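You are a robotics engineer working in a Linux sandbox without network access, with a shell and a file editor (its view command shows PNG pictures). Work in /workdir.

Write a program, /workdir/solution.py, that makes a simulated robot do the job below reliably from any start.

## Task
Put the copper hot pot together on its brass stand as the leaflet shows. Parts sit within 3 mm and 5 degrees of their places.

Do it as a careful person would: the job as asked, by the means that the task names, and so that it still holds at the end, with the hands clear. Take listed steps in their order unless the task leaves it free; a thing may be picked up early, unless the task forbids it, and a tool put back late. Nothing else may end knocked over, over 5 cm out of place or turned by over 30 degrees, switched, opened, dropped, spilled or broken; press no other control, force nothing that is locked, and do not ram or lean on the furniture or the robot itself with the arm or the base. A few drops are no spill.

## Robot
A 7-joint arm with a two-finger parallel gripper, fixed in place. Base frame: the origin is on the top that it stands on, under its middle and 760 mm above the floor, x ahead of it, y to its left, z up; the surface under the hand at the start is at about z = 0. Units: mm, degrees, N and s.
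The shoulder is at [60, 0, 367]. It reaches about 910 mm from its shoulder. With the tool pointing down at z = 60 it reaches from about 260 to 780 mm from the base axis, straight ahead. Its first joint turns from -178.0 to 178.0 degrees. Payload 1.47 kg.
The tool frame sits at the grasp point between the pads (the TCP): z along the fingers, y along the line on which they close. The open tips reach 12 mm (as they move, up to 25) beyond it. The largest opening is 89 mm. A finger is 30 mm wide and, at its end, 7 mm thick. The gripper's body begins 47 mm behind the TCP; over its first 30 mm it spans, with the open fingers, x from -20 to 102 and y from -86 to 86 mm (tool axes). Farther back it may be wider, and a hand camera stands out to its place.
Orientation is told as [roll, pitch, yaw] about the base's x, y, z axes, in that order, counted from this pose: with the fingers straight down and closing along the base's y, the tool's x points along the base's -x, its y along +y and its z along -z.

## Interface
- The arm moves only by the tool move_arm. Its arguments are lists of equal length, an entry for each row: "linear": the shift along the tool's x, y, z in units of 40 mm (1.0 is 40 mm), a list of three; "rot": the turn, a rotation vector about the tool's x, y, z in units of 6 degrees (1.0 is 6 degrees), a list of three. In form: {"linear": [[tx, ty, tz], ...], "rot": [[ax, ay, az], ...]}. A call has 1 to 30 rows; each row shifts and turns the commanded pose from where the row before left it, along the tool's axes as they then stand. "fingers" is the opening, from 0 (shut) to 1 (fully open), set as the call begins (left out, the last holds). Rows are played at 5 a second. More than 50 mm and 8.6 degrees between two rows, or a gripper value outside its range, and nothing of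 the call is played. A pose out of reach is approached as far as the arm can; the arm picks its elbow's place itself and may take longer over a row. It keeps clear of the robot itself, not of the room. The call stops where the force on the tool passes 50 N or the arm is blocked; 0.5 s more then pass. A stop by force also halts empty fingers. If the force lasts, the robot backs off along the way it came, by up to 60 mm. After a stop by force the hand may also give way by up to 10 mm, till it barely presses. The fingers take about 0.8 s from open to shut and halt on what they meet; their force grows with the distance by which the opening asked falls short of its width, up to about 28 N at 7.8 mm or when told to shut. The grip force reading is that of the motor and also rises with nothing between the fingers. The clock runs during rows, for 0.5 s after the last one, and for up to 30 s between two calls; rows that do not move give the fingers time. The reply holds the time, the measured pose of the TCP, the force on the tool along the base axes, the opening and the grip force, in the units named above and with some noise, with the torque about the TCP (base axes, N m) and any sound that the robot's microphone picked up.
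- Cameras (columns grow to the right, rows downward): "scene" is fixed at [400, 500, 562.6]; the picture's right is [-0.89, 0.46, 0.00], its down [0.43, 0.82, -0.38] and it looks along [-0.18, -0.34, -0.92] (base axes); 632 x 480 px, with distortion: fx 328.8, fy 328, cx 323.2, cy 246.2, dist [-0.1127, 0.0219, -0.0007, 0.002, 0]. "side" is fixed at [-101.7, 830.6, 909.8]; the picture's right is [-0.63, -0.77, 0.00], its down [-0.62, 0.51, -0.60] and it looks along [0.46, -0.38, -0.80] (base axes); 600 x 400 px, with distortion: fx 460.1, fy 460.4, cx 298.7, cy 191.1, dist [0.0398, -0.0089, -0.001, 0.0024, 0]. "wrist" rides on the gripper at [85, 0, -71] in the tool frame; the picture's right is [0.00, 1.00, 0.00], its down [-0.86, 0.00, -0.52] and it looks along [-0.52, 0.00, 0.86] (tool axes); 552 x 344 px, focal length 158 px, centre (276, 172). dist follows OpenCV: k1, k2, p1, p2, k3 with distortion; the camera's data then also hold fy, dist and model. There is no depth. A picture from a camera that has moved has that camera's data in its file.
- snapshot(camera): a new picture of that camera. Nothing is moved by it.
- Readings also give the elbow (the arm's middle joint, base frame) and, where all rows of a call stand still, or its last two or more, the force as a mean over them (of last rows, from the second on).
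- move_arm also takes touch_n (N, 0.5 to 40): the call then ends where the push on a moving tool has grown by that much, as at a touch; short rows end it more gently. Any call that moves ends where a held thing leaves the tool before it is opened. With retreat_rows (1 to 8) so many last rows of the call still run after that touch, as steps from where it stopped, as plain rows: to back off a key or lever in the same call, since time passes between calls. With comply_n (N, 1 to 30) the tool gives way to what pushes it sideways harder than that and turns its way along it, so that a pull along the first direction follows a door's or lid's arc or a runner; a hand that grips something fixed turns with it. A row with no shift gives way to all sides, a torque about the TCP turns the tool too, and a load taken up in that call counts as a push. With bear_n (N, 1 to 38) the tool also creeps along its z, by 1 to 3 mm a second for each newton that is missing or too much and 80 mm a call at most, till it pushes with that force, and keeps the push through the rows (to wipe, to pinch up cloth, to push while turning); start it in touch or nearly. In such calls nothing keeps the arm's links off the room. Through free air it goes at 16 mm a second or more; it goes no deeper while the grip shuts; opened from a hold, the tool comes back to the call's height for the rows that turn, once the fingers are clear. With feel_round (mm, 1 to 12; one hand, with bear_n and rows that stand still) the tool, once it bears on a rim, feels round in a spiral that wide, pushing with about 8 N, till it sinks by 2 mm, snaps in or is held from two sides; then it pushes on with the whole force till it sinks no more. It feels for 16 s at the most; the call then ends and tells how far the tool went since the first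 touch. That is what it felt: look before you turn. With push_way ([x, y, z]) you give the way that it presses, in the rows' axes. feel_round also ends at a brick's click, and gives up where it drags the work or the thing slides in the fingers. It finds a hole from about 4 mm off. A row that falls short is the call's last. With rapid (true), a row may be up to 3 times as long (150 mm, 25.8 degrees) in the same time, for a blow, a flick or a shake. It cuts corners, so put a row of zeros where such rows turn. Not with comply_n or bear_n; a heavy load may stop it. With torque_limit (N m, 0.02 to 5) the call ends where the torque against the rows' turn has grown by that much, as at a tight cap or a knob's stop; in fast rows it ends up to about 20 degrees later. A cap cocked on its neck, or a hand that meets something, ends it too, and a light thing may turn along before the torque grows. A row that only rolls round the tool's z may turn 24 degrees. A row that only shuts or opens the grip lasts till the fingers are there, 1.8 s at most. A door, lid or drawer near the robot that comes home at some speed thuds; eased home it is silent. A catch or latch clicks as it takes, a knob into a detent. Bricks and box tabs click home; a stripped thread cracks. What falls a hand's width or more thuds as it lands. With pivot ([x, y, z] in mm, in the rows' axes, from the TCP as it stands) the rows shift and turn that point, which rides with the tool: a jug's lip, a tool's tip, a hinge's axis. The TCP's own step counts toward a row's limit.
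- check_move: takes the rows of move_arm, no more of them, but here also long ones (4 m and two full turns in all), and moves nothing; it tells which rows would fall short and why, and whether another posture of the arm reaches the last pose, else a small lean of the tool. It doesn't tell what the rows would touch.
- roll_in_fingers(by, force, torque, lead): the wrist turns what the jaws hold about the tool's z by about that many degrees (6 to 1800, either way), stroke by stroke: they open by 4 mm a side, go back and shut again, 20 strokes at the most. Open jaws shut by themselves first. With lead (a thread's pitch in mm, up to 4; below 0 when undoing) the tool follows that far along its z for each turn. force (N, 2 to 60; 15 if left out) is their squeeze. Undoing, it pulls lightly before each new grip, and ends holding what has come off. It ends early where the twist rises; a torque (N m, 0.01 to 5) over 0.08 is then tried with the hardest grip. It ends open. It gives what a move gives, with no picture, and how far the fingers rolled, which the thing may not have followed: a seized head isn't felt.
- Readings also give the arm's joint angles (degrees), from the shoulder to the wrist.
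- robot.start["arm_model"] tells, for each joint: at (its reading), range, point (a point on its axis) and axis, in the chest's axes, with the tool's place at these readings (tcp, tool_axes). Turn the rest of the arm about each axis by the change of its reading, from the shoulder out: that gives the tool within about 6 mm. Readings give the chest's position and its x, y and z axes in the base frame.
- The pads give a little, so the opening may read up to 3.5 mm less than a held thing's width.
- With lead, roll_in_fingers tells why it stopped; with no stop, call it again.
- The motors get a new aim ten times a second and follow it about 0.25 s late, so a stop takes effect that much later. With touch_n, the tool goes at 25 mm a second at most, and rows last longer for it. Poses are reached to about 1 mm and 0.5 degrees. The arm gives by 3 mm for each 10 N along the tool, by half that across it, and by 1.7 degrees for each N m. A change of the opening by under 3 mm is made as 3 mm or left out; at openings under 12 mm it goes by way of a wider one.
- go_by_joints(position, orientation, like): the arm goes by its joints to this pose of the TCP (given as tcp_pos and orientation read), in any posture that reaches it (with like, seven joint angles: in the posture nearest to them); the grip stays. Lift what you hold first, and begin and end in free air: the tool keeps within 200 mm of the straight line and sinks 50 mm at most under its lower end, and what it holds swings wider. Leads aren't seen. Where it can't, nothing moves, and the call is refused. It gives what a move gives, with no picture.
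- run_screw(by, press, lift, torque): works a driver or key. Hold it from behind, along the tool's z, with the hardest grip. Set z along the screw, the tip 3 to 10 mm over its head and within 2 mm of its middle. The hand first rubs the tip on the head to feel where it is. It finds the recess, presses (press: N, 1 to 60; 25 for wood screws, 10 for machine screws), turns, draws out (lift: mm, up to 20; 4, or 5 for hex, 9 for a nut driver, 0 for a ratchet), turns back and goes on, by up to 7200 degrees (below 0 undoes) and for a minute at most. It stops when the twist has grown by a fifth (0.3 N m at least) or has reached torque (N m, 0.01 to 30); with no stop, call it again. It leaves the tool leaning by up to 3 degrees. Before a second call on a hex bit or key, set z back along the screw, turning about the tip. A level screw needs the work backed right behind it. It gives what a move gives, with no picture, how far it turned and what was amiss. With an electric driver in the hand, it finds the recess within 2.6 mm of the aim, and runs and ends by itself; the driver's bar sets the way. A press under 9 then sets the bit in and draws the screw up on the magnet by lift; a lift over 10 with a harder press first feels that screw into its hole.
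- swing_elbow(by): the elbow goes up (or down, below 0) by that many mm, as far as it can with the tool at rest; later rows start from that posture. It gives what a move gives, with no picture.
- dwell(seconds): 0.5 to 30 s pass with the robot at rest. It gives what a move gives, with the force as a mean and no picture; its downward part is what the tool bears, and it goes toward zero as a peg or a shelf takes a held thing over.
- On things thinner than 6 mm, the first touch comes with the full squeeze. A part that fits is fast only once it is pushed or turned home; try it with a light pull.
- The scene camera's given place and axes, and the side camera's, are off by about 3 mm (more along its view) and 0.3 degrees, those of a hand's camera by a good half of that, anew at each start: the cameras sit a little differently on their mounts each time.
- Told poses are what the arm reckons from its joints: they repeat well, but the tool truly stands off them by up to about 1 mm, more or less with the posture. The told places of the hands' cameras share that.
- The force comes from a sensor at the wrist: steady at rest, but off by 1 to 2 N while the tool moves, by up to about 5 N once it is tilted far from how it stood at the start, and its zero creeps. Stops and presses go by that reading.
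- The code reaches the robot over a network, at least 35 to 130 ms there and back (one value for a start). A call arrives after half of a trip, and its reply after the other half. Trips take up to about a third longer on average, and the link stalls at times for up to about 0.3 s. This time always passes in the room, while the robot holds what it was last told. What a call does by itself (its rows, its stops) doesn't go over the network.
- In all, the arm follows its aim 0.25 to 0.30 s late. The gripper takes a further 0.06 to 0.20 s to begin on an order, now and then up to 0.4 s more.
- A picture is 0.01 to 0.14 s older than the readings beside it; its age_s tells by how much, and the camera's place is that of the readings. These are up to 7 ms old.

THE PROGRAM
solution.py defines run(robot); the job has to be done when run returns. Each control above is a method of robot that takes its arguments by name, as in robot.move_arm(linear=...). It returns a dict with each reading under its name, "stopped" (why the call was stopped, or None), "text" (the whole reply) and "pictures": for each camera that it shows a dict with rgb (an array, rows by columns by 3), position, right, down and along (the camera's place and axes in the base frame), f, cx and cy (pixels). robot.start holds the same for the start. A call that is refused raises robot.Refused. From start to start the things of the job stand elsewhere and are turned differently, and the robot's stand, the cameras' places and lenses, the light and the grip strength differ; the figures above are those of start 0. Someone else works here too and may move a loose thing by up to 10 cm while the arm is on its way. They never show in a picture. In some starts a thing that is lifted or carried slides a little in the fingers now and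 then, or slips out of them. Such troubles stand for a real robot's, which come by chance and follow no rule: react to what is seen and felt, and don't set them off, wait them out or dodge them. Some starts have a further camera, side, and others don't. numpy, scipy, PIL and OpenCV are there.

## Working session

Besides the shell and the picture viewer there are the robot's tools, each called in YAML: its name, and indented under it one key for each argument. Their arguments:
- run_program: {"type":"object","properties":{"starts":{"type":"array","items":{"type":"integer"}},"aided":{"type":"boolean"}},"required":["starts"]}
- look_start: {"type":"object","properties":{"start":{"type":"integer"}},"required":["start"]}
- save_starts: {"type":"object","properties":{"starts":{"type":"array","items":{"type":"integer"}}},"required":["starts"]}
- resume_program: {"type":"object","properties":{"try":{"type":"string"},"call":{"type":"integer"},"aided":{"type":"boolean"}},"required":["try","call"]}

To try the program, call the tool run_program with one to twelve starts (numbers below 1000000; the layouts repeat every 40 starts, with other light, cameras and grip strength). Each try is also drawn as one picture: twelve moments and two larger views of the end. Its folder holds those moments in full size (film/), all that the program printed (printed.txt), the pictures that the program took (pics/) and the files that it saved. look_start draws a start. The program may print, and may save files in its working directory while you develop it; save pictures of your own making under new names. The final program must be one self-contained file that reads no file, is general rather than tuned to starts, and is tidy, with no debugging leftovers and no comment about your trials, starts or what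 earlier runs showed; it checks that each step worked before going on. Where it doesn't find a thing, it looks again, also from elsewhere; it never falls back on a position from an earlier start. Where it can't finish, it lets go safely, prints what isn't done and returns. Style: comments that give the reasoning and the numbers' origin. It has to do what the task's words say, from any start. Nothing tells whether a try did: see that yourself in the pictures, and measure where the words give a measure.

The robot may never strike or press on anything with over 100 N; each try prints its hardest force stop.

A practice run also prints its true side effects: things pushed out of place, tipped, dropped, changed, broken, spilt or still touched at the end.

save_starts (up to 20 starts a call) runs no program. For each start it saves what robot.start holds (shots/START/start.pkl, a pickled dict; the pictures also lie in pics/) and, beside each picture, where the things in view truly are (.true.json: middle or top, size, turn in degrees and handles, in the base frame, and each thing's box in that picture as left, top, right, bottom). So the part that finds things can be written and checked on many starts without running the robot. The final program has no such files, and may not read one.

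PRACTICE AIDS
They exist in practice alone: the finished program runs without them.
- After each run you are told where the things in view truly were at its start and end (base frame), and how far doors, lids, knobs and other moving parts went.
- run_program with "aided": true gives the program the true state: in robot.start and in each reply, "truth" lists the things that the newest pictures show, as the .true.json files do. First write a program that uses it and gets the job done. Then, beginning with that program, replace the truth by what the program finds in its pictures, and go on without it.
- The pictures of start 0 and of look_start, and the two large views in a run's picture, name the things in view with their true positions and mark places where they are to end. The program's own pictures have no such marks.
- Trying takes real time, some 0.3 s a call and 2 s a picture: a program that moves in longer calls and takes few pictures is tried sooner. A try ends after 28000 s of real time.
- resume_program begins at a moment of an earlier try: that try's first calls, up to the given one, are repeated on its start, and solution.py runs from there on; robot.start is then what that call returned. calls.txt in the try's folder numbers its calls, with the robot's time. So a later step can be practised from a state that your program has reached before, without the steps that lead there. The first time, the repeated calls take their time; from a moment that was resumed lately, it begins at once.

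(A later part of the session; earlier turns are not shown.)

run_program:
  starts: [215,216,44,235,236,237,238,239,220,221,222,223]

```text
start 215: the program ran to its end; ended at 583 s after 238 calls; force stops 0; side effects: none; picture: runs/032_start215/film.png
truly, at the start (base frame, mm): steel fuel cup middle [441.0, 556.0, 15.0], turned 27.0 degrees; black flame ring middle [559.0, 574.0, 10.0], turned 50.0 degrees; copper chimney pot middle [516.0, 390.0, 56.0], turned 172.0 degrees; steel divider middle [156.0, 623.0, 27.0], turned -6.0 degrees; steel divider middle [151.0, 576.0, 27.0], turned 174.0 degrees; copper ring lid middle [1.0, 413.0, 19.0], turned -169.0 degrees; brass flue middle [233.0, 313.0, 33.0], turned 5.0 degrees; damper cap middle [67.0, 622.0, 15.0], turned 157.0 degrees; leaflet middle [440.0, 146.0, 133.0], turned 177.0 degrees; brass burner stand middle [296.0, 454.0, 29.0], turned 175.0 degrees
truly, at the end (base frame, mm): steel fuel cup middle [296.0, 455.0, 23.0], turned 23.0 degrees; black flame ring middle [296.0, 455.0, 40.0], turned 60.0 degrees; copper chimney pot middle [295.0, 454.0, 106.0], turned 175.0 degrees; steel divider middle [244.0, 458.0, 83.0], turned 176.0 degrees; steel divider middle [344.0, 450.0, 83.0], turned -5.0 degrees; copper ring lid middle [296.0, 455.0, 123.0], turned 175.0 degrees; brass flue middle [294.0, 454.0, 183.0], turned 2.0 degrees; damper cap middle [295.0, 454.0, 223.0], turned 138.0 degrees; brass burner stand middle [296.0, 454.0, 29.0], turned 175.0 degrees; divider rack middle [153.0, 597.0, 9.0], turned 174.0 degrees; leaflet middle [440.0, 146.0, 133.0], turned 177.0 degrees
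The cup has slid by 2 mm in the fingers.
Setback with the flue: the held thing left the tool.
The hot pot is put together.

start 216: the program ran to its end; ended at 522 s after 216 calls; force stops 0; side effects: none; picture: runs/032_start216/film.png
truly, at the start (base frame, mm): steel fuel cup middle [562.0, -452.0, 15.0], turned 56.0 degrees; black flame ring middle [522.0, -608.0, 10.0], turned -144.0 degrees; copper chimney pot middle [334.0, -601.0, 56.0], turned 93.0 degrees; steel divider middle [566.0, -252.0, 27.0], turned -126.0 degrees; steel divider middle [528.0, -224.0, 27.0], turned 54.0 degrees; copper ring lid middle [376.0, -103.0, 19.0], turned 96.0 degrees; brass flue middle [513.0, -61.0, 33.0], turned -13.0 degrees; damper cap middle [514.0, 53.0, 15.0], turned 170.0 degrees
truly, at the end (base frame, mm): steel fuel cup middle [404.0, -347.0, 23.0], turned 52.0 degrees; black flame ring middle [404.0, -347.0, 40.0], turned -133.0 degrees; copper chimney pot middle [405.0, -346.0, 106.0], turned 86.0 degrees; steel divider middle [401.0, -397.0, 83.0], turned -94.0 degrees; steel divider middle [408.0, -296.0, 83.0], turned 86.0 degrees; copper ring lid middle [405.0, -347.0, 123.0], turned 86.0 degrees; brass flue middle [405.0, -346.0, 183.0], turned -49.0 degrees; damper cap middle [406.0, -346.0, 223.0], turned 121.0 degrees; brass burner stand middle [404.0, -346.0, 29.0], turned 85.0 degrees; divider rack middle [548.0, -238.0, 9.0], turned 54.0 degrees
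The flue has slid by 1 mm in the fingers.
The hot pot is put together.

start 44: the program ran to its end; ended at 579 s after 251 calls; force stops 0; side effects: none; picture: runs/032_start44/film.png
truly, at the start (base frame, mm): steel fuel cup middle [373.0, 643.0, 15.0], turned -68.0 degrees; black flame ring middle [546.0, 638.0, 10.0], turned 74.0 degrees; copper chimney pot middle [603.0, 433.0, 56.0], turned -175.0 degrees; steel divider middle [215.0, 680.0, 27.0], turned 10.0 degrees; steel divider middle [224.0, 632.0, 27.0], turned -170.0 degrees; copper ring lid middle [29.0, 413.0, 19.0], turned -155.0 degrees; brass flue middle [74.0, 595.0, 33.0], turned -148.0 degrees; damper cap middle [247.0, 360.0, 15.0], turned 107.0 degrees; divider rack middle [220.0, 656.0, 9.0], turned -170.0 degrees
truly, at the end (base frame, mm): steel fuel cup middle [346.0, 504.0, 23.0], turned -73.0 degrees; black flame ring middle [345.0, 504.0, 40.0], turned 81.0 degrees; copper chimney pot middle [345.0, 504.0, 106.0], turned 175.0 degrees; steel divider middle [295.0, 509.0, 83.0], turned 176.0 degrees; steel divider middle [395.0, 501.0, 83.0], turned -5.0 degrees; copper ring lid middle [345.0, 504.0, 123.0], turned 176.0 degrees; brass flue middle [345.0, 504.0, 183.0], turned 176.0 degrees; damper cap middle [345.0, 504.0, 223.0], turned 61.0 degrees; brass burner stand middle [346.0, 504.0, 29.0], turned 175.0 degrees; divider rack middle [219.0, 656.0, 9.0], turned -170.0 degrees; leaflet middle [424.0, 177.0, 133.0], turned -171.0 degrees
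The ring has slid by 2 mm in the fingers.
The hot pot is put together.

start 235: the program ran to its end; ended at 529 s after 213 calls; force stops 0; side effects: none; picture: runs/032_start235/film.png
truly, at the start (base frame, mm): steel fuel cup middle [714.0, 27.0, 15.0], turned -167.0 degrees; black flame ring middle [644.0, -63.0, 10.0], turned -47.0 degrees; copper chimney pot middle [711.0, -241.0, 56.0], turned -55.0 degrees; steel divider middle [529.0, 251.0, 27.0], turned -66.0 degrees; steel divider middle [486.0, 231.0, 27.0], turned 114.0 degrees; copper ring lid middle [233.0, 104.0, 19.0], turned 28.0 degrees; brass flue middle [406.0, 339.0, 33.0], turned -143.0 degrees; damper cap middle [614.0, 193.0, 15.0], turned -82.0 degrees; brass burner stand middle [530.0, 41.0, 29.0], turned 130.0 degrees; leaflet middle [335.0, -291.0, 133.0], turned 132.0 degrees; divider rack middle [507.0, 241.0, 9.0], turned 114.0 degrees
truly, at the end (base frame, mm): steel fuel cup middle [531.0, 41.0, 23.0], turned -158.0 degrees; black flame ring middle [531.0, 41.0, 40.0], turned -38.0 degrees; copper chimney pot middle [531.0, 41.0, 106.0], turned -50.0 degrees; steel divider middle [563.0, 2.0, 83.0], turned -51.0 degrees; steel divider middle [499.0, 79.0, 83.0], turned 130.0 degrees; copper ring lid middle [532.0, 40.0, 123.0], turned -50.0 degrees; brass flue middle [532.0, 41.0, 183.0], turned -179.0 degrees; damper cap middle [532.0, 41.0, 223.0], turned -118.0 degrees; brass burner stand middle [530.0, 41.0, 29.0], turned 130.0 degrees; divider rack middle [506.0, 240.0, 9.0], turned 114.0 degrees
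The lid has slid by 2 mm in the fingers.
The flue has slid by 1 mm in the fingers.
The hot pot is put together.

start 236: the program ran to its end; ended at 592 s after 253 calls; force stops 0; side effects: none; picture: runs/032_start236/film.png
truly, at the start (base frame, mm): steel fuel cup middle [761.0, 162.0, 15.0], turned -158.0 degrees; black flame ring middle [876.0, 44.0, 10.0], turned 138.0 degrees; copper chimney pot middle [740.0, -87.0, 56.0], turned 148.0 degrees; steel divider middle [612.0, 336.0, 27.0], turned -33.0 degrees; steel divider middle [586.0, 296.0, 27.0], turned 147.0 degrees; copper ring lid middle [371.0, 198.0, 19.0], turned 125.0 degrees; brass flue middle [495.0, 276.0, 33.0], turned 38.0 degrees; damper cap middle [419.0, 443.0, 15.0], turned -140.0 degrees; leaflet middle [421.0, -228.0, 133.0], turned 146.0 degrees; brass burner stand middle [601.0, 112.0, 29.0], turned 130.0 degrees
truly, at the end (base frame, mm): steel fuel cup middle [602.0, 112.0, 23.0], turned -162.0 degrees; black flame ring middle [602.0, 113.0, 40.0], turned -152.0 degrees; copper chimney pot middle [602.0, 112.0, 106.0], turned 130.0 degrees; steel divider middle [633.0, 74.0, 83.0], turned -50.0 degrees; steel divider middle [570.0, 151.0, 83.0], turned 129.0 degrees; copper ring lid middle [602.0, 112.0, 123.0], turned 129.0 degrees; brass flue middle [602.0, 113.0, 183.0], turned 17.0 degrees; damper cap middle [602.0, 113.0, 223.0], turned -175.0 degrees; brass burner stand middle [601.0, 112.0, 29.0], turned 130.0 degrees; divider rack middle [599.0, 316.0, 9.0], turned 146.0 degrees
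The hot pot is put together.

start 237: the program ran to its end; ended at 653 s after 274 calls; force stops 0; side effects: none; picture: runs/032_start237/film.png
truly, at the start (base frame, mm): steel fuel cup middle [758.0, 137.0, 15.0], turned -124.0 degrees; black flame ring middle [886.0, 25.0, 10.0], turned -90.0 degrees; copper chimney pot middle [776.0, -109.0, 56.0], turned 147.0 degrees; steel divider middle [598.0, 290.0, 27.0], turned -77.0 degrees; steel divider middle [552.0, 279.0, 27.0], turned 103.0 degrees; copper ring lid middle [366.0, 167.0, 19.0], turned 154.0 degrees; brass flue middle [349.0, 396.0, 33.0], turned -101.0 degrees; damper cap middle [466.0, 368.0, 15.0], turned 150.0 degrees; leaflet middle [446.0, -260.0, 133.0], turned 118.0 degrees; brass burner stand middle [601.0, 112.0, 29.0], turned 130.0 degrees
truly, at the end (base frame, mm): steel fuel cup middle [602.0, 112.0, 23.0], turned -129.0 degrees; black flame ring middle [602.0, 112.0, 40.0], turned -4.0 degrees; copper chimney pot middle [600.0, 112.0, 106.0], turned 130.0 degrees; steel divider middle [632.0, 74.0, 83.0], turned -50.0 degrees; steel divider middle [568.0, 150.0, 83.0], turned 130.0 degrees; copper ring lid middle [601.0, 111.0, 123.0], turned 130.0 degrees; brass flue middle [601.0, 111.0, 183.0], turned -152.0 degrees; damper cap middle [601.0, 111.0, 223.0], turned 115.0 degrees; brass burner stand middle [601.0, 112.0, 29.0], turned 130.0 degrees; divider rack middle [572.0, 284.0, 9.0], turned 102.0 degrees
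The cup has slid by 2 mm in the fingers.
The ring has slid by 1 mm in the fingers.
The hot pot is put together.

start 238: the program ran to its end; ended at 924 s after 334 calls; force stops 0; side effects: none; picture: runs/032_start238/film.png
truly, at the start (base frame, mm): steel fuel cup middle [351.0, 326.0, 15.0], turned 11.0 degrees; black flame ring middle [533.0, 597.0, 10.0], turned -97.0 degrees; copper chimney pot middle [618.0, 436.0, 56.0], turned -78.0 degrees; steel divider middle [245.0, 681.0, 27.0], turned -14.0 degrees; steel divider middle [233.0, 634.0, 27.0], turned 166.0 degrees; copper ring lid middle [50.0, 474.0, 19.0], turned -148.0 degrees; brass flue middle [215.0, 395.0, 33.0], turned 25.0 degrees; damper cap middle [98.0, 671.0, 15.0], turned -76.0 degrees; leaflet middle [471.0, 133.0, 133.0], turned 172.0 degrees
truly, at the end (base frame, mm): steel fuel cup middle [346.0, 504.0, 23.0], turned 21.0 degrees; black flame ring middle [346.0, 503.0, 40.0], turned -87.0 degrees; copper chimney pot middle [345.0, 504.0, 106.0], turned -4.0 degrees; steel divider middle [295.0, 507.0, 83.0], turned 176.0 degrees; steel divider middle [395.0, 500.0, 83.0], turned -3.0 degrees; copper ring lid middle [346.0, 503.0, 123.0], turned 177.0 degrees; brass flue middle [346.0, 504.0, 183.0], turned -9.0 degrees; damper cap middle [346.0, 504.0, 223.0], turned -110.0 degrees; brass burner stand middle [346.0, 504.0, 29.0], turned 175.0 degrees; divider rack middle [239.0, 657.0, 9.0], turned 166.0 degrees
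Setback with the first divider: the held thing left the tool.
Setback with the lid: the held thing left the tool.
The lid has moved by 76 mm.
The cap has slid by 4 mm in the fingers.
The hot pot is put together.

start 239: the program ran to its end; ended at 690 s after 277 calls; force stops 0; side effects: none; picture: runs/032_start239/film.png
truly, at the start (base frame, mm): steel fuel cup middle [429.0, -513.0, 15.0], turned -40.0 degrees; black flame ring middle [386.0, -665.0, 10.0], turned 12.0 degrees; copper chimney pot middle [238.0, -511.0, 56.0], turned 88.0 degrees; steel divider middle [457.0, -129.0, 27.0], turned -98.0 degrees; steel divider middle [409.0, -123.0, 27.0], turned 82.0 degrees; copper ring lid middle [253.0, -41.0, 19.0], turned 153.0 degrees; brass flue middle [449.0, -295.0, 33.0], turned -124.0 degrees; damper cap middle [429.0, 55.0, 15.0], turned -150.0 degrees; brass burner stand middle [304.0, -296.0, 29.0], turned 85.0 degrees; leaflet middle [-107.0, -382.0, 133.0], turned 98.0 degrees; divider rack middle [433.0, -126.0, 9.0], turned 82.0 degrees
truly, at the end (base frame, mm): steel fuel cup middle [304.0, -296.0, 23.0], turned -30.0 degrees; black flame ring middle [304.0, -296.0, 40.0], turned -16.0 degrees; copper chimney pot middle [304.0, -297.0, 106.0], turned 85.0 degrees; steel divider middle [309.0, -248.0, 83.0], turned 84.0 degrees; steel divider middle [299.0, -347.0, 83.0], turned -95.0 degrees; copper ring lid middle [304.0, -298.0, 123.0], turned 84.0 degrees; brass flue middle [304.0, -296.0, 183.0], turned -172.0 degrees; damper cap middle [304.0, -296.0, 223.0], turned 145.0 degrees; brass burner stand middle [304.0, -296.0, 29.0], turned 85.0 degrees; divider rack middle [434.0, -126.0, 9.0], turned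 82.0 degrees
Setback with the ring: the held thing left the tool.
Setback with the ring: the held thing left the tool.
The pot has moved by 70 mm.
The lid has slid by 6 mm in the fingers.
The flue has slid by 4 mm in the fingers.
The cap has slid by 2 mm in the fingers.
The hot pot is put together.

start 220: the program ran to its end; ended at 516 s after 214 calls; force stops 0; side effects: none; picture: runs/032_start220/film.png
truly, at the start (base frame, mm): steel fuel cup middle [747.0, 168.0, 15.0], turned -164.0 degrees; black flame ring middle [820.0, 15.0, 10.0], turned 9.0 degrees; copper chimney pot middle [704.0, -99.0, 56.0], turned -142.0 degrees; steel divider middle [671.0, 286.0, 27.0], turned -69.0 degrees; steel divider middle [626.0, 269.0, 27.0], turned 111.0 degrees; copper ring lid middle [412.0, 229.0, 19.0], turned 113.0 degrees; brass flue middle [446.0, 515.0, 33.0], turned -117.0 degrees; damper cap middle [540.0, 403.0, 15.0], turned 118.0 degrees; leaflet middle [385.0, -197.0, 133.0], turned 141.0 degrees; brass burner stand middle [601.0, 112.0, 29.0], turned 130.0 degrees
truly, at the end (base frame, mm): steel fuel cup middle [601.0, 112.0, 23.0], turned 176.0 degrees; black flame ring middle [602.0, 112.0, 40.0], turned 19.0 degrees; copper chimney pot middle [600.0, 111.0, 106.0], turned -50.0 degrees; steel divider middle [569.0, 149.0, 83.0], turned 129.0 degrees; steel divider middle [632.0, 73.0, 83.0], turned -50.0 degrees; copper ring lid middle [601.0, 111.0, 123.0], turned 130.0 degrees; brass flue middle [601.0, 112.0, 183.0], turned -153.0 degrees; damper cap middle [601.0, 112.0, 223.0], turned 83.0 degrees; brass burner stand middle [601.0, 112.0, 29.0], turned 130.0 degrees; divider rack middle [648.0, 277.0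, 9.0], turned 111.0 degrees
The hot pot is put together.

start 221: the program ran to its end; ended at 508 s after 212 calls; force stops 0; side effects: none; picture: runs/032_start221/film.png
truly, at the start (base frame, mm): steel fuel cup middle [669.0, 129.0, 15.0], turned -105.0 degrees; black flame ring middle [787.0, -48.0, 10.0], turned -63.0 degrees; copper chimney pot middle [640.0, -159.0, 56.0], turned 39.0 degrees; steel divider middle [558.0, 255.0, 27.0], turned -48.0 degrees; steel divider middle [522.0, 223.0, 27.0], turned 132.0 degrees; copper ring lid middle [277.0, 184.0, 19.0], turned 118.0 degrees; brass flue middle [415.0, 266.0, 33.0], turned 134.0 degrees; damper cap middle [356.0, 351.0, 15.0], turned 139.0 degrees; brass burner stand middle [530.0, 41.0, 29.0], turned 130.0 degrees; leaflet middle [374.0, -269.0, 133.0], turned 131.0 degrees; divider rack middle [540.0, 239.0, 9.0], turned 132.0 degrees
truly, at the end (base frame, mm): steel fuel cup middle [530.0, 41.0, 23.0], turned -111.0 degrees; black flame ring middle [531.0, 40.0, 40.0], turned -54.0 degrees; copper chimney pot middle [530.0, 41.0, 106.0], turned 129.0 degrees; steel divider middle [497.0, 80.0, 83.0], turned 129.0 degrees; steel divider middle [561.0, 3.0, 83.0], turned -51.0 degrees; copper ring lid middle [531.0, 41.0, 123.0], turned 129.0 degrees; brass flue middle [530.0, 41.0, 183.0], turned 113.0 degrees; damper cap middle [530.0, 41.0, 223.0], turned 104.0 degrees; brass burner stand middle [530.0, 41.0, 29.0], turned 130.0 degrees; divider rack middle [537.0, 237.0, 9.0], turned 132.0 degrees; leaflet middle [374.0, -269.0, 133.0], turned 131.0 degrees
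The hot pot is put together.

start 222: the program ran to its end; ended at 678 s after 286 calls; force stops 0; side effects: none; picture: runs/032_start222/film.png
truly, at the start (base frame, mm): steel fuel cup middle [484.0, 588.0, 15.0], turned 95.0 degrees; black flame ring middle [570.0, 631.0, 10.0], turned 174.0 degrees; copper chimney pot middle [596.0, 460.0, 56.0], turned -90.0 degrees; steel divider middle [241.0, 668.0, 27.0], turned -3.0 degrees; steel divider middle [239.0, 620.0, 27.0], turned 177.0 degrees; copper ring lid middle [98.0, 417.0, 19.0], turned 49.0 degrees; brass flue middle [120.0, 691.0, 33.0], turned -144.0 degrees; damper cap middle [41.0, 590.0, 15.0], turned -171.0 degrees; brass burner stand middle [346.0, 504.0, 29.0], turned 175.0 degrees; leaflet middle [463.0, 117.0, 133.0], turned 157.0 degrees
truly, at the end (base frame, mm): steel fuel cup middle [347.0, 504.0, 23.0], turned 90.0 degrees; black flame ring middle [347.0, 505.0, 40.0], turned -84.0 degrees; copper chimney pot middle [346.0, 504.0, 106.0], turned -5.0 degrees; steel divider middle [397.0, 500.0, 83.0], turned -5.0 degrees; steel divider middle [296.0, 508.0, 83.0], turned 175.0 degrees; copper ring lid middle [347.0, 503.0, 123.0], turned -5.0 degrees; brass flue middle [346.0, 504.0, 183.0], turned -162.0 degrees; damper cap middle [347.0, 504.0, 223.0], turned 163.0 degrees; brass burner stand middle [346.0, 504.0, 29.0], turned 175.0 degrees; divider rack middle [240.0, 642.0, 9.0], turned 176.0 degrees
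The pot has slid by 1 mm in the fingers.
Setback with the cap: the cap isn't between the fingers.
The hot pot is put together.

start 223: the program ran to its end; ended at 513 s after 210 calls; force stops 0; side effects: none; picture: runs/032_start223/film.png
truly, at the start (base frame, mm): steel fuel cup middle [631.0, 164.0, 15.0], turned 15.0 degrees; black flame ring middle [741.0, 36.0, 10.0], turned -87.0 degrees; copper chimney pot middle [685.0, -174.0, 56.0], turned 135.0 degrees; steel divider middle [516.0, 254.0, 27.0], turned -58.0 degrees; steel divider middle [475.0, 228.0, 27.0], turned 122.0 degrees; copper ring lid middle [292.0, 152.0, 19.0], turned 133.0 degrees; brass flue middle [393.0, 282.0, 33.0], turned 20.0 degrees; damper cap middle [345.0, 414.0, 15.0], turned -10.0 degrees; brass burner stand middle [530.0, 41.0, 29.0], turned 130.0 degrees; leaflet middle [332.0, -275.0, 133.0], turned 111.0 degrees; divider rack middle [496.0, 241.0, 9.0], turned 122.0 degrees
truly, at the end (base frame, mm): steel fuel cup middle [531.0, 41.0, 23.0], turned 10.0 degrees; black flame ring middle [531.0, 41.0, 40.0], turned -107.0 degrees; copper chimney pot middle [530.0, 40.0, 106.0], turned 130.0 degrees; steel divider middle [561.0, 2.0, 83.0], turned -50.0 degrees; steel divider middle [498.0, 79.0, 83.0], turned 130.0 degrees; copper ring lid middle [530.0, 40.0, 123.0], turned 129.0 degrees; brass flue middle [530.0, 40.0, 183.0], turned -16.0 degrees; damper cap middle [531.0, 40.0, 223.0], turned -61.0 degrees; brass burner stand middle [530.0, 41.0, 29.0], turned 130.0 degrees; divider rack middle [496.0, 241.0, 9.0], turned 122.0 degrees; leaflet middle [332.0, -275.0, 133.0], turned 111.0 degrees
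The hot pot is put together.
```

```bash
cd /workdir && cat src/*.py > solution.py && python3 -m py_compile solution.py && wc -l solution.py && grep -n -i -E "truth|open\(|pickle|spy|debug|start [0-9]|trial" solution.py; sed -n 1,120p solution.py
```

```text
1635 solution.py
591:def fit(shape, at, views, others, slack, axes=np.eye(3), trials=1200):
599:        steps = scale * np.r_[[0 * y], np.random.default_rng(0).uniform(-1, 1, (trials, 6))]
1485:            trial = goal @ nudges.pop(0)
1487:            lower = self.ease_in(trial, depth, lift)
1489:                goal, height, nudges = trial, lower, self.nudges(lower)
"""Puts the copper hot pot together on its brass stand.

The leaflet's order is: fuel cup, flame ring, pot, two dividers, lid, flue and damper cap.

There is no depth, so every thing has a model, whose outline is laid on the hand camera's pictures.
The arm first looks the whole table over, and measures the camera's mount on the stand. Then, for
each part, it picks a grip that has room at both ends of the move, looks at the part from two
sides, takes it, carries it low, looks how it sits in the fingers, lowers it by touch, and checks
from two sides that it is in its place. A part that has been moved or has fallen is sought, stood
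up again if need be, and brought anew.
"""
import collections
import contextlib
import copy
import functools
import itertools

import cv2
import numpy as np
from scipy import ndimage
from scipy.spatial import KDTree
from scipy.spatial.transform import Rotation

# ---------------------------------------------------------------- geometry
# Lengths are in mm and angles in degrees. A pose is a 4 x 4 matrix.

X, Y, Z = np.eye(3)


def pose(place=(0, 0, 0), axes=np.eye(3)):
    result = np.eye(4)
    result[:3, :3], result[:3, 3] = axes, place
    return result


def turn(vector, about=(0, 0, 0)):
    """The turn by a rotation vector about a point."""
    axes = Rotation.from_rotvec(vector, degrees=True).as_matrix()
    return pose(about - axes @ about, axes)


def raised(p, height):
    return pose(height * Z) @ p


def inverse(p):
    return pose(-p[:3, :3].T @ p[:3, 3], p[:3, :3].T)


def moved(p, points):
    return points @ p[:3, :3].T + p[:3, 3]


def nudged(p, change, about):
    """A pose shifted by change[:3] and turned by change[3:] about a point."""
    return pose(change[:3]) @ turn(change[3:], about) @ p


def turn_between(a, b):
    return Rotation.from_matrix(b[:3, :3] @ a[:3, :3].T).as_rotvec(degrees=True)


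def unspun(p, like):
    """A pose turned about its own z till it is as near to another as it gets."""
    own = inverse(p) @ like
    return p @ turn(heading((own[0, 0] + own[1, 1], own[1, 0] - own[0, 1])) * Z)


def apart(a, b):
    return norm(a[:3, 3] - b[:3, 3])


def norm(vectors):
    return np.linalg.norm(vectors, axis=-1)


def unit(vectors):
    return vectors / (norm(vectors)[..., None] + 1e-9)


def heading(vector):
    return np.degrees(np.arctan2(vector[1], vector[0]))


def toward(angle):
    """The level unit vector with this heading."""
    angle = np.radians(angle)
    return np.stack([np.cos(angle), np.sin(angle), 0 * angle], -1)


def wrapped(angle, period=360):
    return (angle + period / 2) % period - period / 2


def tilt(p):
    return np.degrees(np.arccos(np.clip(p[2, 2], -1, 1)))


def grid(*ranges):
    return np.stack(np.meshgrid(*ranges, indexing="ij"), -1).reshape(-1, len(ranges)).astype(float)


def square(centre, reach, pitch):
    """Places on the table round a centre."""
    span = np.arange(-reach, reach, pitch)
    return grid(span + centre[0], span + centre[1], [0])


def few(rows, most):
    return rows[::len(rows) // most + 1]


def along(a, b, spacing):
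    """Points spread evenly between two points."""
    count = int(norm(b - a) / spacing) + 1
    return a + (np.arange(count)[:, None] + 0.5) / count * (b - a)


# ------------------------------------------------------------------ shapes
```

run_program:
  starts: [304,305,306,307,308,309,310,311,312,313,314,315]
  aided: false

```text
start 304: the program ran to its end; ended at 1874 s after 668 calls; force stops 0; side effects: none; picture: runs/033_start304/film.png
truly, at the start (base frame, mm): steel fuel cup middle [590.0, -294.0, 15.0], turned -129.0 degrees; black flame ring middle [284.0, -255.0, 10.0], turned -14.0 degrees; copper chimney pot middle [417.0, -481.0, 56.0], turned 20.0 degrees; steel divider middle [582.0, -69.0, 27.0], turned -83.0 degrees; steel divider middle [534.0, -75.0, 27.0], turned 97.0 degrees; copper ring lid middle [324.0, -32.0, 19.0], turned 176.0 degrees; brass flue middle [552.0, 127.0, 33.0], turned 9.0 degrees; damper cap middle [591.0, 48.0, 15.0], turned 95.0 degrees; brass burner stand middle [454.0, -246.0, 29.0], turned 85.0 degrees; divider rack middle [558.0, -72.0, 9.0], turned 97.0 degrees
truly, at the end (base frame, mm): steel fuel cup middle [455.0, -246.0, 23.0], turned -54.0 degrees; black flame ring middle [454.0, -247.0, 40.0], turned 11.0 degrees; copper chimney pot middle [455.0, -246.0, 106.0], turned 85.0 degrees; steel divider middle [451.0, -296.0, 83.0], turned -94.0 degrees; steel divider middle [459.0, -196.0, 83.0], turned 85.0 degrees; copper ring lid middle [456.0, -247.0, 123.0], turned 86.0 degrees; brass flue middle [455.0, -246.0, 183.0], turned -35.0 degrees; damper cap middle [455.0, -246.0, 223.0], turned 60.0 degrees; brass burner stand middle [454.0, -246.0, 29.0], turned 85.0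 degrees; divider rack middle [560.0, -72.0, 9.0], turned 97.0 degrees
Setback with the cup: the held thing left the tool.
Setback with the cup: the held thing left the tool.
The cup has slid by 1 mm in the fingers.
Setback with the pot: the held thing left the tool.
Setback with the second divider: the held thing left the tool.
The lid has slid by 1 mm in the fingers.
The hot pot is put together.

start 305: the program ran to its end; ended at 577 s after 236 calls; force stops 0; side effects: none; picture: runs/033_start305/film.png
truly, at the start (base frame, mm): steel fuel cup middle [632.0, 137.0, 15.0], turned 127.0 degrees; black flame ring middle [585.0, -115.0, 10.0], turned 16.0 degrees; copper chimney pot middle [721.0, -215.0, 56.0], turned 51.0 degrees; steel divider middle [494.0, 227.0, 27.0], turned -68.0 degrees; steel divider middle [449.0, 209.0, 27.0], turned 112.0 degrees; copper ring lid middle [301.0, 144.0, 19.0], turned 141.0 degrees; brass flue middle [357.0, 355.0, 33.0], turned 39.0 degrees; damper cap middle [418.0, 433.0, 15.0], turned 80.0 degrees; divider rack middle [471.0, 218.0, 9.0], turned 112.0 degrees; brass burner stand middle [530.0, 41.0, 29.0], turned 130.0 degrees
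truly, at the end (base frame, mm): steel fuel cup middle [531.0, 41.0, 23.0], turned 123.0 degrees; black flame ring middle [531.0, 41.0, 40.0], turned 40.0 degrees; copper chimney pot middle [530.0, 42.0, 106.0], turned 130.0 degrees; steel divider middle [562.0, 4.0, 83.0], turned -49.0 degrees; steel divider middle [497.0, 80.0, 83.0], turned 130.0 degrees; copper ring lid middle [530.0, 43.0, 123.0], turned 130.0 degrees; brass flue middle [529.0, 42.0, 183.0], turned 5.0 degrees; damper cap middle [529.0, 41.0, 223.0], turned 46.0 degrees; brass burner stand middle [530.0, 41.0, 29.0], turned 130.0 degrees; divider rack middle [468.0, 217.0, 9.0], turned 114.0 degrees; leaflet middle [387.0, -271.0, 133.0], turned 134.0 degrees
Setback with the lid: the lid isn't between the fingers.
The lid has slid by 4 mm in the fingers.
The hot pot is put together.

start 306: the program ran to its end; ended at 520 s after 210 calls; force stops 0; side effects: none; picture: runs/033_start306/film.png
truly, at the start (base frame, mm): steel fuel cup middle [746.0, 39.0, 15.0], turned -51.0 degrees; black flame ring middle [808.0, -91.0, 10.0], turned -153.0 degrees; copper chimney pot middle [637.0, -165.0, 56.0], turned 53.0 degrees; steel divider middle [494.0, 270.0, 27.0], turned -69.0 degrees; steel divider middle [449.0, 253.0, 27.0], turned 111.0 degrees; copper ring lid middle [311.0, 130.0, 19.0], turned 131.0 degrees; brass flue middle [388.0, 450.0, 33.0], turned -99.0 degrees; damper cap middle [601.0, 211.0, 15.0], turned 42.0 degrees; divider rack middle [472.0, 262.0, 9.0], turned 111.0 degrees
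truly, at the end (base frame, mm): steel fuel cup middle [531.0, 41.0, 23.0], turned -42.0 degrees; black flame ring middle [531.0, 41.0, 40.0], turned -145.0 degrees; copper chimney pot middle [530.0, 41.0, 106.0], turned 129.0 degrees; steel divider middle [498.0, 80.0, 83.0], turned 129.0 degrees; steel divider middle [561.0, 3.0, 83.0], turned -51.0 degrees; copper ring lid middle [530.0, 42.0, 123.0], turned 129.0 degrees; brass flue middle [530.0, 42.0, 183.0], turned -150.0 degrees; damper cap middle [530.0, 42.0, 223.0], turned 37.0 degrees; brass burner stand middle [530.0, 41.0, 29.0], turned 130.0 degrees; leaflet middle [404.0, -243.0, 133.0], turned 132.0 degrees; divider rack middle [473.0, 262.0, 9.0], turned 110.0 degrees
The ring has slid by 2 mm in the fingers.
The hot pot is put together.

start 307: the program ran to its end; ended at 555 s after 231 calls; force stops 0; side effects: none; picture: runs/033_start307/film.png
truly, at the start (base frame, mm): steel fuel cup middle [604.0, 101.0, 15.0], turned 106.0 degrees; black flame ring middle [707.0, -59.0, 10.0], turned -128.0 degrees; copper chimney pot middle [601.0, -176.0, 56.0], turned 141.0 degrees; steel divider middle [520.0, 202.0, 27.0], turned -41.0 degrees; steel divider middle [489.0, 166.0, 27.0], turned 139.0 degrees; copper ring lid middle [271.0, 171.0, 19.0], turned 159.0 degrees; brass flue middle [245.0, 371.0, 33.0], turned -50.0 degrees; damper cap middle [426.0, 263.0, 15.0], turned -174.0 degrees; divider rack middle [504.0, 184.0, 9.0], turned 139.0 degrees; brass burner stand middle [460.0, 41.0, 29.0], turned 130.0 degrees
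truly, at the end (base frame, mm): steel fuel cup middle [460.0, 42.0, 23.0], turned 101.0 degrees; black flame ring middle [460.0, 42.0, 40.0], turned -88.0 degrees; copper chimney pot middle [460.0, 41.0, 106.0], turned 130.0 degrees; steel divider middle [428.0, 81.0, 83.0], turned 130.0 degrees; steel divider middle [492.0, 3.0, 83.0], turned -51.0 degrees; copper ring lid middle [460.0, 41.0, 123.0], turned 130.0 degrees; brass flue middle [461.0, 42.0, 183.0], turned -99.0 degrees; damper cap middle [461.0, 42.0, 223.0], turned 166.0 degrees; brass burner stand middle [460.0, 41.0, 29.0], turned 130.0 degrees; divider rack middle [505.0, 184.0, 9.0], turned 139.0 degrees; leaflet middle [328.0, -283.0, 133.0], turned 125.0 degrees
The flue has slid by 2 mm in the fingers.
The hot pot is put together.

start 308: the program ran to its end; ended at 594 s after 254 calls; force stops 0; side effects: none; picture: runs/033_start308/film.png
truly, at the start (base frame, mm): steel fuel cup middle [772.0, -57.0, 15.0], turned 21.0 degrees; black flame ring middle [400.0, -88.0, 10.0], turned -99.0 degrees; copper chimney pot middle [671.0, -177.0, 56.0], turned -118.0 degrees; steel divider middle [532.0, 224.0, 27.0], turned -50.0 degrees; steel divider middle [495.0, 193.0, 27.0], turned 130.0 degrees; copper ring lid middle [301.0, 104.0, 19.0], turned 131.0 degrees; brass flue middle [325.0, 289.0, 33.0], turned -85.0 degrees; damper cap middle [404.0, 428.0, 15.0], turned 33.0 degrees; brass burner stand middle [530.0, 41.0, 29.0], turned 130.0 degrees; divider rack middle [514.0, 208.0, 9.0], turned 130.0 degrees
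truly, at the end (base frame, mm): steel fuel cup middle [530.0, 42.0, 23.0], turned 34.0 degrees; black flame ring middle [530.0, 42.0, 40.0], turned -45.0 degrees; copper chimney pot middle [530.0, 42.0, 106.0], turned -50.0 degrees; steel divider middle [562.0, 2.0, 83.0], turned -51.0 degrees; steel divider middle [498.0, 80.0, 83.0], turned 129.0 degrees; copper ring lid middle [531.0, 42.0, 123.0], turned 130.0 degrees; brass flue middle [530.0, 42.0, 183.0], turned -121.0 degrees; damper cap middle [531.0, 42.0, 223.0], turned -2.0 degrees; brass burner stand middle [530.0, 41.0, 29.0], turned 130.0 degrees; divider rack middle [512.0, 207.0, 9.0], turned 129.0 degrees
Setback with the cup: the cup isn't between the fingers.
The hot pot is put together.

start 309: the program ran to its end; ended at 572 s after 234 calls; force stops 0; side effects: none; picture: runs/033_start309/film.png
truly, at the start (base frame, mm): steel fuel cup middle [235.0, -439.0, 15.0], turned 131.0 degrees; black flame ring middle [555.0, -419.0, 10.0], turned -166.0 degrees; copper chimney pot middle [441.0, -635.0, 56.0], turned 87.0 degrees; steel divider middle [540.0, -207.0, 27.0], turned -115.0 degrees; steel divider middle [496.0, -187.0, 27.0], turned 65.0 degrees; copper ring lid middle [320.0, -116.0, 19.0], turned 90.0 degrees; brass flue middle [534.0, 16.0, 33.0], turned -73.0 degrees; damper cap middle [536.0, -100.0, 15.0], turned -92.0 degrees; leaflet middle [52.0, -444.0, 133.0], turned 80.0 degrees; brass burner stand middle [404.0, -346.0, 29.0], turned 85.0 degrees
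truly, at the end (base frame, mm): steel fuel cup middle [404.0, -346.0, 23.0], turned 142.0 degrees; black flame ring middle [405.0, -347.0, 40.0], turned -171.0 degrees; copper chimney pot middle [404.0, -347.0, 106.0], turned 85.0 degrees; steel divider middle [408.0, -297.0, 83.0], turned 85.0 degrees; steel divider middle [399.0, -397.0, 83.0], turned -96.0 degrees; copper ring lid middle [404.0, -347.0, 123.0], turned 84.0 degrees; brass flue middle [404.0, -347.0, 183.0], turned -123.0 degrees; damper cap middle [405.0, -347.0, 223.0], turned -126.0 degrees; brass burner stand middle [404.0, -346.0, 29.0], turned 85.0 degrees; divider rack middle [518.0, -197.0, 9.0], turned 65.0 degrees; leaflet middle [52.0, -444.0, 133.0], turned 80.0 degrees
The cup has slid by 2 mm in the fingers.
Setback with the lid: the lid isn't between the fingers.
The flue has slid by 6 mm in the fingers.
The hot pot is put together.

start 310: the program ran to its end; ended at 642 s after 270 calls; force stops 0; side effects: none; picture: runs/033_start310/film.png
truly, at the start (base frame, mm): steel fuel cup middle [544.0, -542.0, 15.0], turned 109.0 degrees; black flame ring middle [541.0, -671.0, 10.0], turned -100.0 degrees; copper chimney pot middle [386.0, -543.0, 56.0], turned 92.0 degrees; steel divider middle [617.0, -233.0, 27.0], turned -98.0 degrees; steel divider middle [569.0, -226.0, 27.0], turned 82.0 degrees; copper ring lid middle [388.0, -140.0, 19.0], turned 19.0 degrees; brass flue middle [615.0, -120.0, 33.0], turned -175.0 degrees; damper cap middle [596.0, 32.0, 15.0], turned -8.0 degrees; divider rack middle [593.0, -229.0, 9.0], turned 82.0 degrees; brass burner stand middle [454.0, -346.0, 29.0], turned 85.0 degrees
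truly, at the end (base frame, mm): steel fuel cup middle [454.0, -346.0, 23.0], turned 89.0 degrees; black flame ring middle [455.0, -346.0, 40.0], turned -104.0 degrees; copper chimney pot middle [455.0, -346.0, 106.0], turned 86.0 degrees; steel divider middle [451.0, -395.0, 83.0], turned -94.0 degrees; steel divider middle [458.0, -296.0, 83.0], turned 86.0 degrees; copper ring lid middle [455.0, -347.0, 123.0], turned -94.0 degrees; brass flue middle [455.0, -346.0, 183.0], turned 166.0 degrees; damper cap middle [456.0, -347.0, 223.0], turned -43.0 degrees; brass burner stand middle [454.0, -346.0, 29.0], turned 85.0 degrees; divider rack middle [592.0, -229.0, 9.0], turned 82.0 degrees; leaflet middle [101.0, -440.0, 133.0], turned 92.0 degrees
The hot pot is put together.

start 311: the program ran to its end; ended at 517 s after 210 calls; force stops 0; side effects: none; picture: runs/033_start311/film.png
truly, at the start (base frame, mm): steel fuel cup middle [492.0, 31.0, 15.0], turned 10.0 degrees; black flame ring middle [633.0, 275.0, 10.0], turned -75.0 degrees; copper chimney pot middle [666.0, -22.0, 56.0], turned 122.0 degrees; steel divider middle [559.0, 375.0, 27.0], turned -47.0 degrees; steel divider middle [524.0, 342.0, 27.0], turned 133.0 degrees; copper ring lid middle [264.0, 310.0, 19.0], turned -45.0 degrees; brass flue middle [328.0, 429.0, 33.0], turned 22.0 degrees; damper cap middle [403.0, 517.0, 15.0], turned -131.0 degrees; leaflet middle [422.0, -124.0, 133.0], turned 134.0 degrees; brass burner stand middle [530.0, 183.0, 29.0], turned 130.0 degrees
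truly, at the end (base frame, mm): steel fuel cup middle [531.0, 183.0, 23.0], turned 35.0 degrees; black flame ring middle [532.0, 183.0, 40.0], turned -65.0 degrees; copper chimney pot middle [531.0, 183.0, 106.0], turned 130.0 degrees; steel divider middle [564.0, 144.0, 83.0], turned -50.0 degrees; steel divider middle [499.0, 221.0, 83.0], turned 130.0 degrees; copper ring lid middle [531.0, 183.0, 123.0], turned -50.0 degrees; brass flue middle [532.0, 182.0, 183.0], turned -12.0 degrees; damper cap middle [532.0, 182.0, 223.0], turned -166.0 degrees; brass burner stand middle [530.0, 183.0, 29.0], turned 130.0 degrees; divider rack middle [540.0, 357.0, 9.0], turned 133.0 degrees; leaflet middle [422.0, -124.0, 133.0], turned 134.0 degrees
The cup has slid by 5 mm in the fingers.
The hot pot is put together.

start 312: the program ran to its end; ended at 525 s after 224 calls; force stops 0; side effects: none; picture: runs/033_start312/film.png
truly, at the start (base frame, mm): steel fuel cup middle [714.0, -182.0, 15.0], turned 41.0 degrees; black flame ring middle [511.0, 205.0, 10.0], turned -14.0 degrees; copper chimney pot middle [553.0, -141.0, 56.0], turned 137.0 degrees; steel divider middle [397.0, 234.0, 27.0], turned -50.0 degrees; steel divider middle [360.0, 204.0, 27.0], turned 130.0 degrees; copper ring lid middle [227.0, 110.0, 19.0], turned -63.0 degrees; brass flue middle [322.0, 376.0, 33.0], turned -36.0 degrees; damper cap middle [274.0, 271.0, 15.0], turned -138.0 degrees; brass burner stand middle [460.0, 41.0, 29.0], turned 130.0 degrees; divider rack middle [378.0, 219.0, 9.0], turned 130.0 degrees
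truly, at the end (base frame, mm): steel fuel cup middle [460.0, 41.0, 23.0], turned 66.0 degrees; black flame ring middle [461.0, 41.0, 40.0], turned -80.0 degrees; copper chimney pot middle [460.0, 41.0, 106.0], turned 130.0 degrees; steel divider middle [492.0, 2.0, 83.0], turned -50.0 degrees; steel divider middle [428.0, 78.0, 83.0], turned 131.0 degrees; copper ring lid middle [461.0, 41.0, 123.0], turned -49.0 degrees; brass flue middle [460.0, 41.0, 183.0], turned -86.0 degrees; damper cap middle [460.0, 41.0, 223.0], turned -173.0 degrees; brass burner stand middle [460.0, 41.0, 29.0], turned 130.0 degrees; divider rack middle [380.0, 221.0, 9.0], turned 129.0 degrees
The ring has slid by 2 mm in the fingers.
The flue has slid by 1 mm in the fingers.
The hot pot is put together.

start 313: the program ran to its end; ended at 511 s after 209 calls; force stops 0; side effects: none; picture: runs/033_start313/film.png
truly, at the start (base frame, mm): steel fuel cup middle [654.0, -38.0, 15.0], turned -47.0 degrees; black flame ring middle [716.0, 56.0, 10.0], turned -113.0 degrees; copper chimney pot middle [766.0, -177.0, 56.0], turned -83.0 degrees; steel divider middle [555.0, 271.0, 27.0], turned -52.0 degrees; steel divider middle [517.0, 241.0, 27.0], turned 128.0 degrees; copper ring lid middle [285.0, 215.0, 19.0], turned -164.0 degrees; brass flue middle [446.0, 378.0, 33.0], turned -133.0 degrees; damper cap middle [361.0, 363.0, 15.0], turned -95.0 degrees; leaflet middle [350.0, -300.0, 133.0], turned 129.0 degrees; brass burner stand middle [530.0, 41.0, 29.0], turned 130.0 degrees
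truly, at the end (base frame, mm): steel fuel cup middle [531.0, 41.0, 23.0], turned -37.0 degrees; black flame ring middle [532.0, 41.0, 40.0], turned -104.0 degrees; copper chimney pot middle [530.0, 42.0, 106.0], turned -50.0 degrees; steel divider middle [562.0, 4.0, 83.0], turned -51.0 degrees; steel divider middle [498.0, 80.0, 83.0], turned 130.0 degrees; copper ring lid middle [529.0, 43.0, 123.0], turned 129.0 degrees; brass flue middle [530.0, 41.0, 183.0], turned -170.0 degrees; damper cap middle [530.0, 41.0, 223.0], turned -130.0 degrees; brass burner stand middle [530.0, 41.0, 29.0], turned 130.0 degrees; divider rack middle [533.0, 254.0, 9.0], turned 128.0 degrees
The cup has slid by 2 mm in the fingers.
The hot pot is put together.

start 314: the program ran to its end; ended at 1100 s after 407 calls; force stops 0; side effects: hp flue on the floor; picture: runs/033_start314/film.png
truly, at the start (base frame, mm): steel fuel cup middle [754.0, -41.0, 15.0], turned 118.0 degrees; black flame ring middle [843.0, -125.0, 10.0], turned -166.0 degrees; copper chimney pot middle [686.0, -219.0, 56.0], turned 30.0 degrees; steel divider middle [568.0, 253.0, 27.0], turned -51.0 degrees; steel divider middle [530.0, 223.0, 27.0], turned 129.0 degrees; copper ring lid middle [308.0, 189.0, 19.0], turned 93.0 degrees; brass flue middle [474.0, 342.0, 33.0], turned -145.0 degrees; damper cap middle [392.0, 360.0, 15.0], turned -47.0 degrees; divider rack middle [549.0, 238.0, 9.0], turned 129.0 degrees
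truly, at the end (base frame, mm): steel fuel cup middle [531.0, 41.0, 23.0], turned 143.0 degrees; black flame ring middle [531.0, 41.0, 40.0], turned -127.0 degrees; copper chimney pot middle [531.0, 40.0, 106.0], turned 130.0 degrees; steel divider middle [500.0, 79.0, 83.0], turned 130.0 degrees; steel divider middle [564.0, 2.0, 83.0], turned -50.0 degrees; copper ring lid middle [532.0, 40.0, 123.0], turned 131.0 degrees; brass flue middle [287.0, 31.0, -727.0], turned -22.0 degrees; damper cap middle [392.0, 360.0, 15.0], turned -47.0 degrees; brass burner stand middle [530.0, 41.0, 29.0], turned 130.0 degrees; leaflet middle [338.0, -329.0, 133.0], turned 121.0 degrees; divider rack middle [572.0, 206.0, 9.0], turned 156.0 degrees
The cup has slid by 2 mm in the fingers.
The pot has slid by 2 mm in the fingers.
The lid has slid by 4 mm in the fingers.
Setback with the flue: the held thing left the tool.
The rack has moved by 38 mm.
Stopped: the flue is nowhere to be seen. Not done: flue, cap.

start 315: the program ran to its end; ended at 507 s after 210 calls; force stops 0; side effects: none; picture: runs/033_start315/film.png
truly, at the start (base frame, mm): steel fuel cup middle [714.0, 27.0, 15.0], turned -167.0 degrees; black flame ring middle [644.0, -63.0, 10.0], turned -47.0 degrees; copper chimney pot middle [711.0, -241.0, 56.0], turned -55.0 degrees; steel divider middle [529.0, 251.0, 27.0], turned -66.0 degrees; steel divider middle [486.0, 231.0, 27.0], turned 114.0 degrees; copper ring lid middle [233.0, 104.0, 19.0], turned 28.0 degrees; brass flue middle [406.0, 339.0, 33.0], turned -143.0 degrees; damper cap middle [614.0, 193.0, 15.0], turned -82.0 degrees; brass burner stand middle [530.0, 41.0, 29.0], turned 130.0 degrees; divider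 rack middle [507.0, 241.0, 9.0], turned 114.0 degrees
truly, at the end (base frame, mm): steel fuel cup middle [531.0, 41.0, 23.0], turned -157.0 degrees; black flame ring middle [532.0, 41.0, 40.0], turned -38.0 degrees; copper chimney pot middle [531.0, 41.0, 106.0], turned -50.0 degrees; steel divider middle [500.0, 79.0, 83.0], turned 130.0 degrees; steel divider middle [564.0, 2.0, 83.0], turned -51.0 degrees; copper ring lid middle [532.0, 40.0, 123.0], turned -50.0 degrees; brass flue middle [532.0, 41.0, 183.0], turned -179.0 degrees; damper cap middle [532.0, 41.0, 223.0], turned -117.0 degrees; brass burner stand middle [530.0, 41.0, 29.0], turned 130.0 degrees; divider rack middle [505.0, 240.0, 9.0], turned 114.0 degrees
The hot pot is put together.
```

View /workdir/runs/033_start314/film.png

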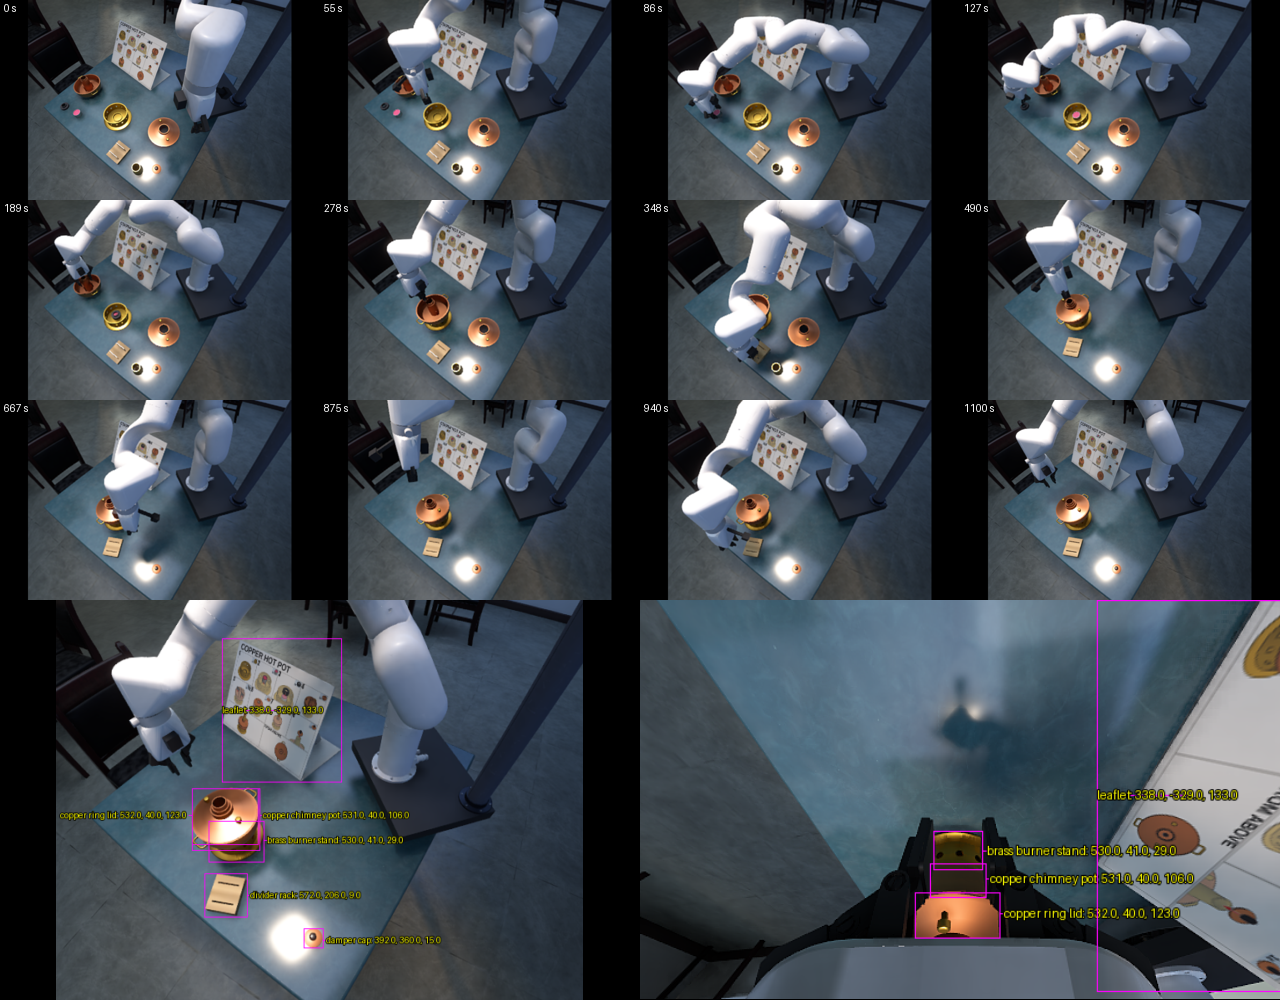

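```bash
cd /workdir && ls runs/033_start314 && ls runs/033_start314/pics | wc -l && grep -n -i "left the tool" runs/033_start314/calls.txt; sed -n 170,215p runs/033_start314/calls.txt | cut -c1-220
```

```text
calls.txt
film
film.png
pics
printed.txt
solution.py
254
170 391.0 s snapshot
171 396.7 s move_arm
172 396.8 s snapshot
173 401.1 s move_arm
174 404.0 s move_arm
175 404.1 s snapshot
176 410.6 s move_arm
177 410.7 s snapshot
178 416.2 s move_arm
179 418.9 s move_arm
180 420.1 s move_arm
181 420.1 s snapshot
182 422.2 s move_arm
183 422.3 s snapshot
184 427.6 s move_arm
185 429.0 s swing_elbow
186 429.0 s snapshot
187 432.1 s move_arm
188 438.9 s move_arm
189 440.3 s move_arm
190 442.1 s move_arm
191 444.4 s move_arm
192 444.4 s snapshot
193 450.1 s move_arm
194 450.2 s snapshot
195 457.6 s move_arm
196 464.3 s move_arm
197 465.7 s move_arm
198 466.9 s swing_elbow
199 467.0 s snapshot
200 472.5 s move_arm
201 472.6 s snapshot
202 476.2 s move_arm
203 479.8 s move_arm
204 481.0 s move_arm
205 481.1 s snapshot
206 483.1 s move_arm
207 483.3 s snapshot
208 488.3 s move_arm
209 489.7 s move_arm
210 491.5 s move_arm
211 496.0 s move_arm
212 496.1 s snapshot
213 502.8 s move_arm
214 505.0 s move_arm
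215 505.1 s snapshot
```

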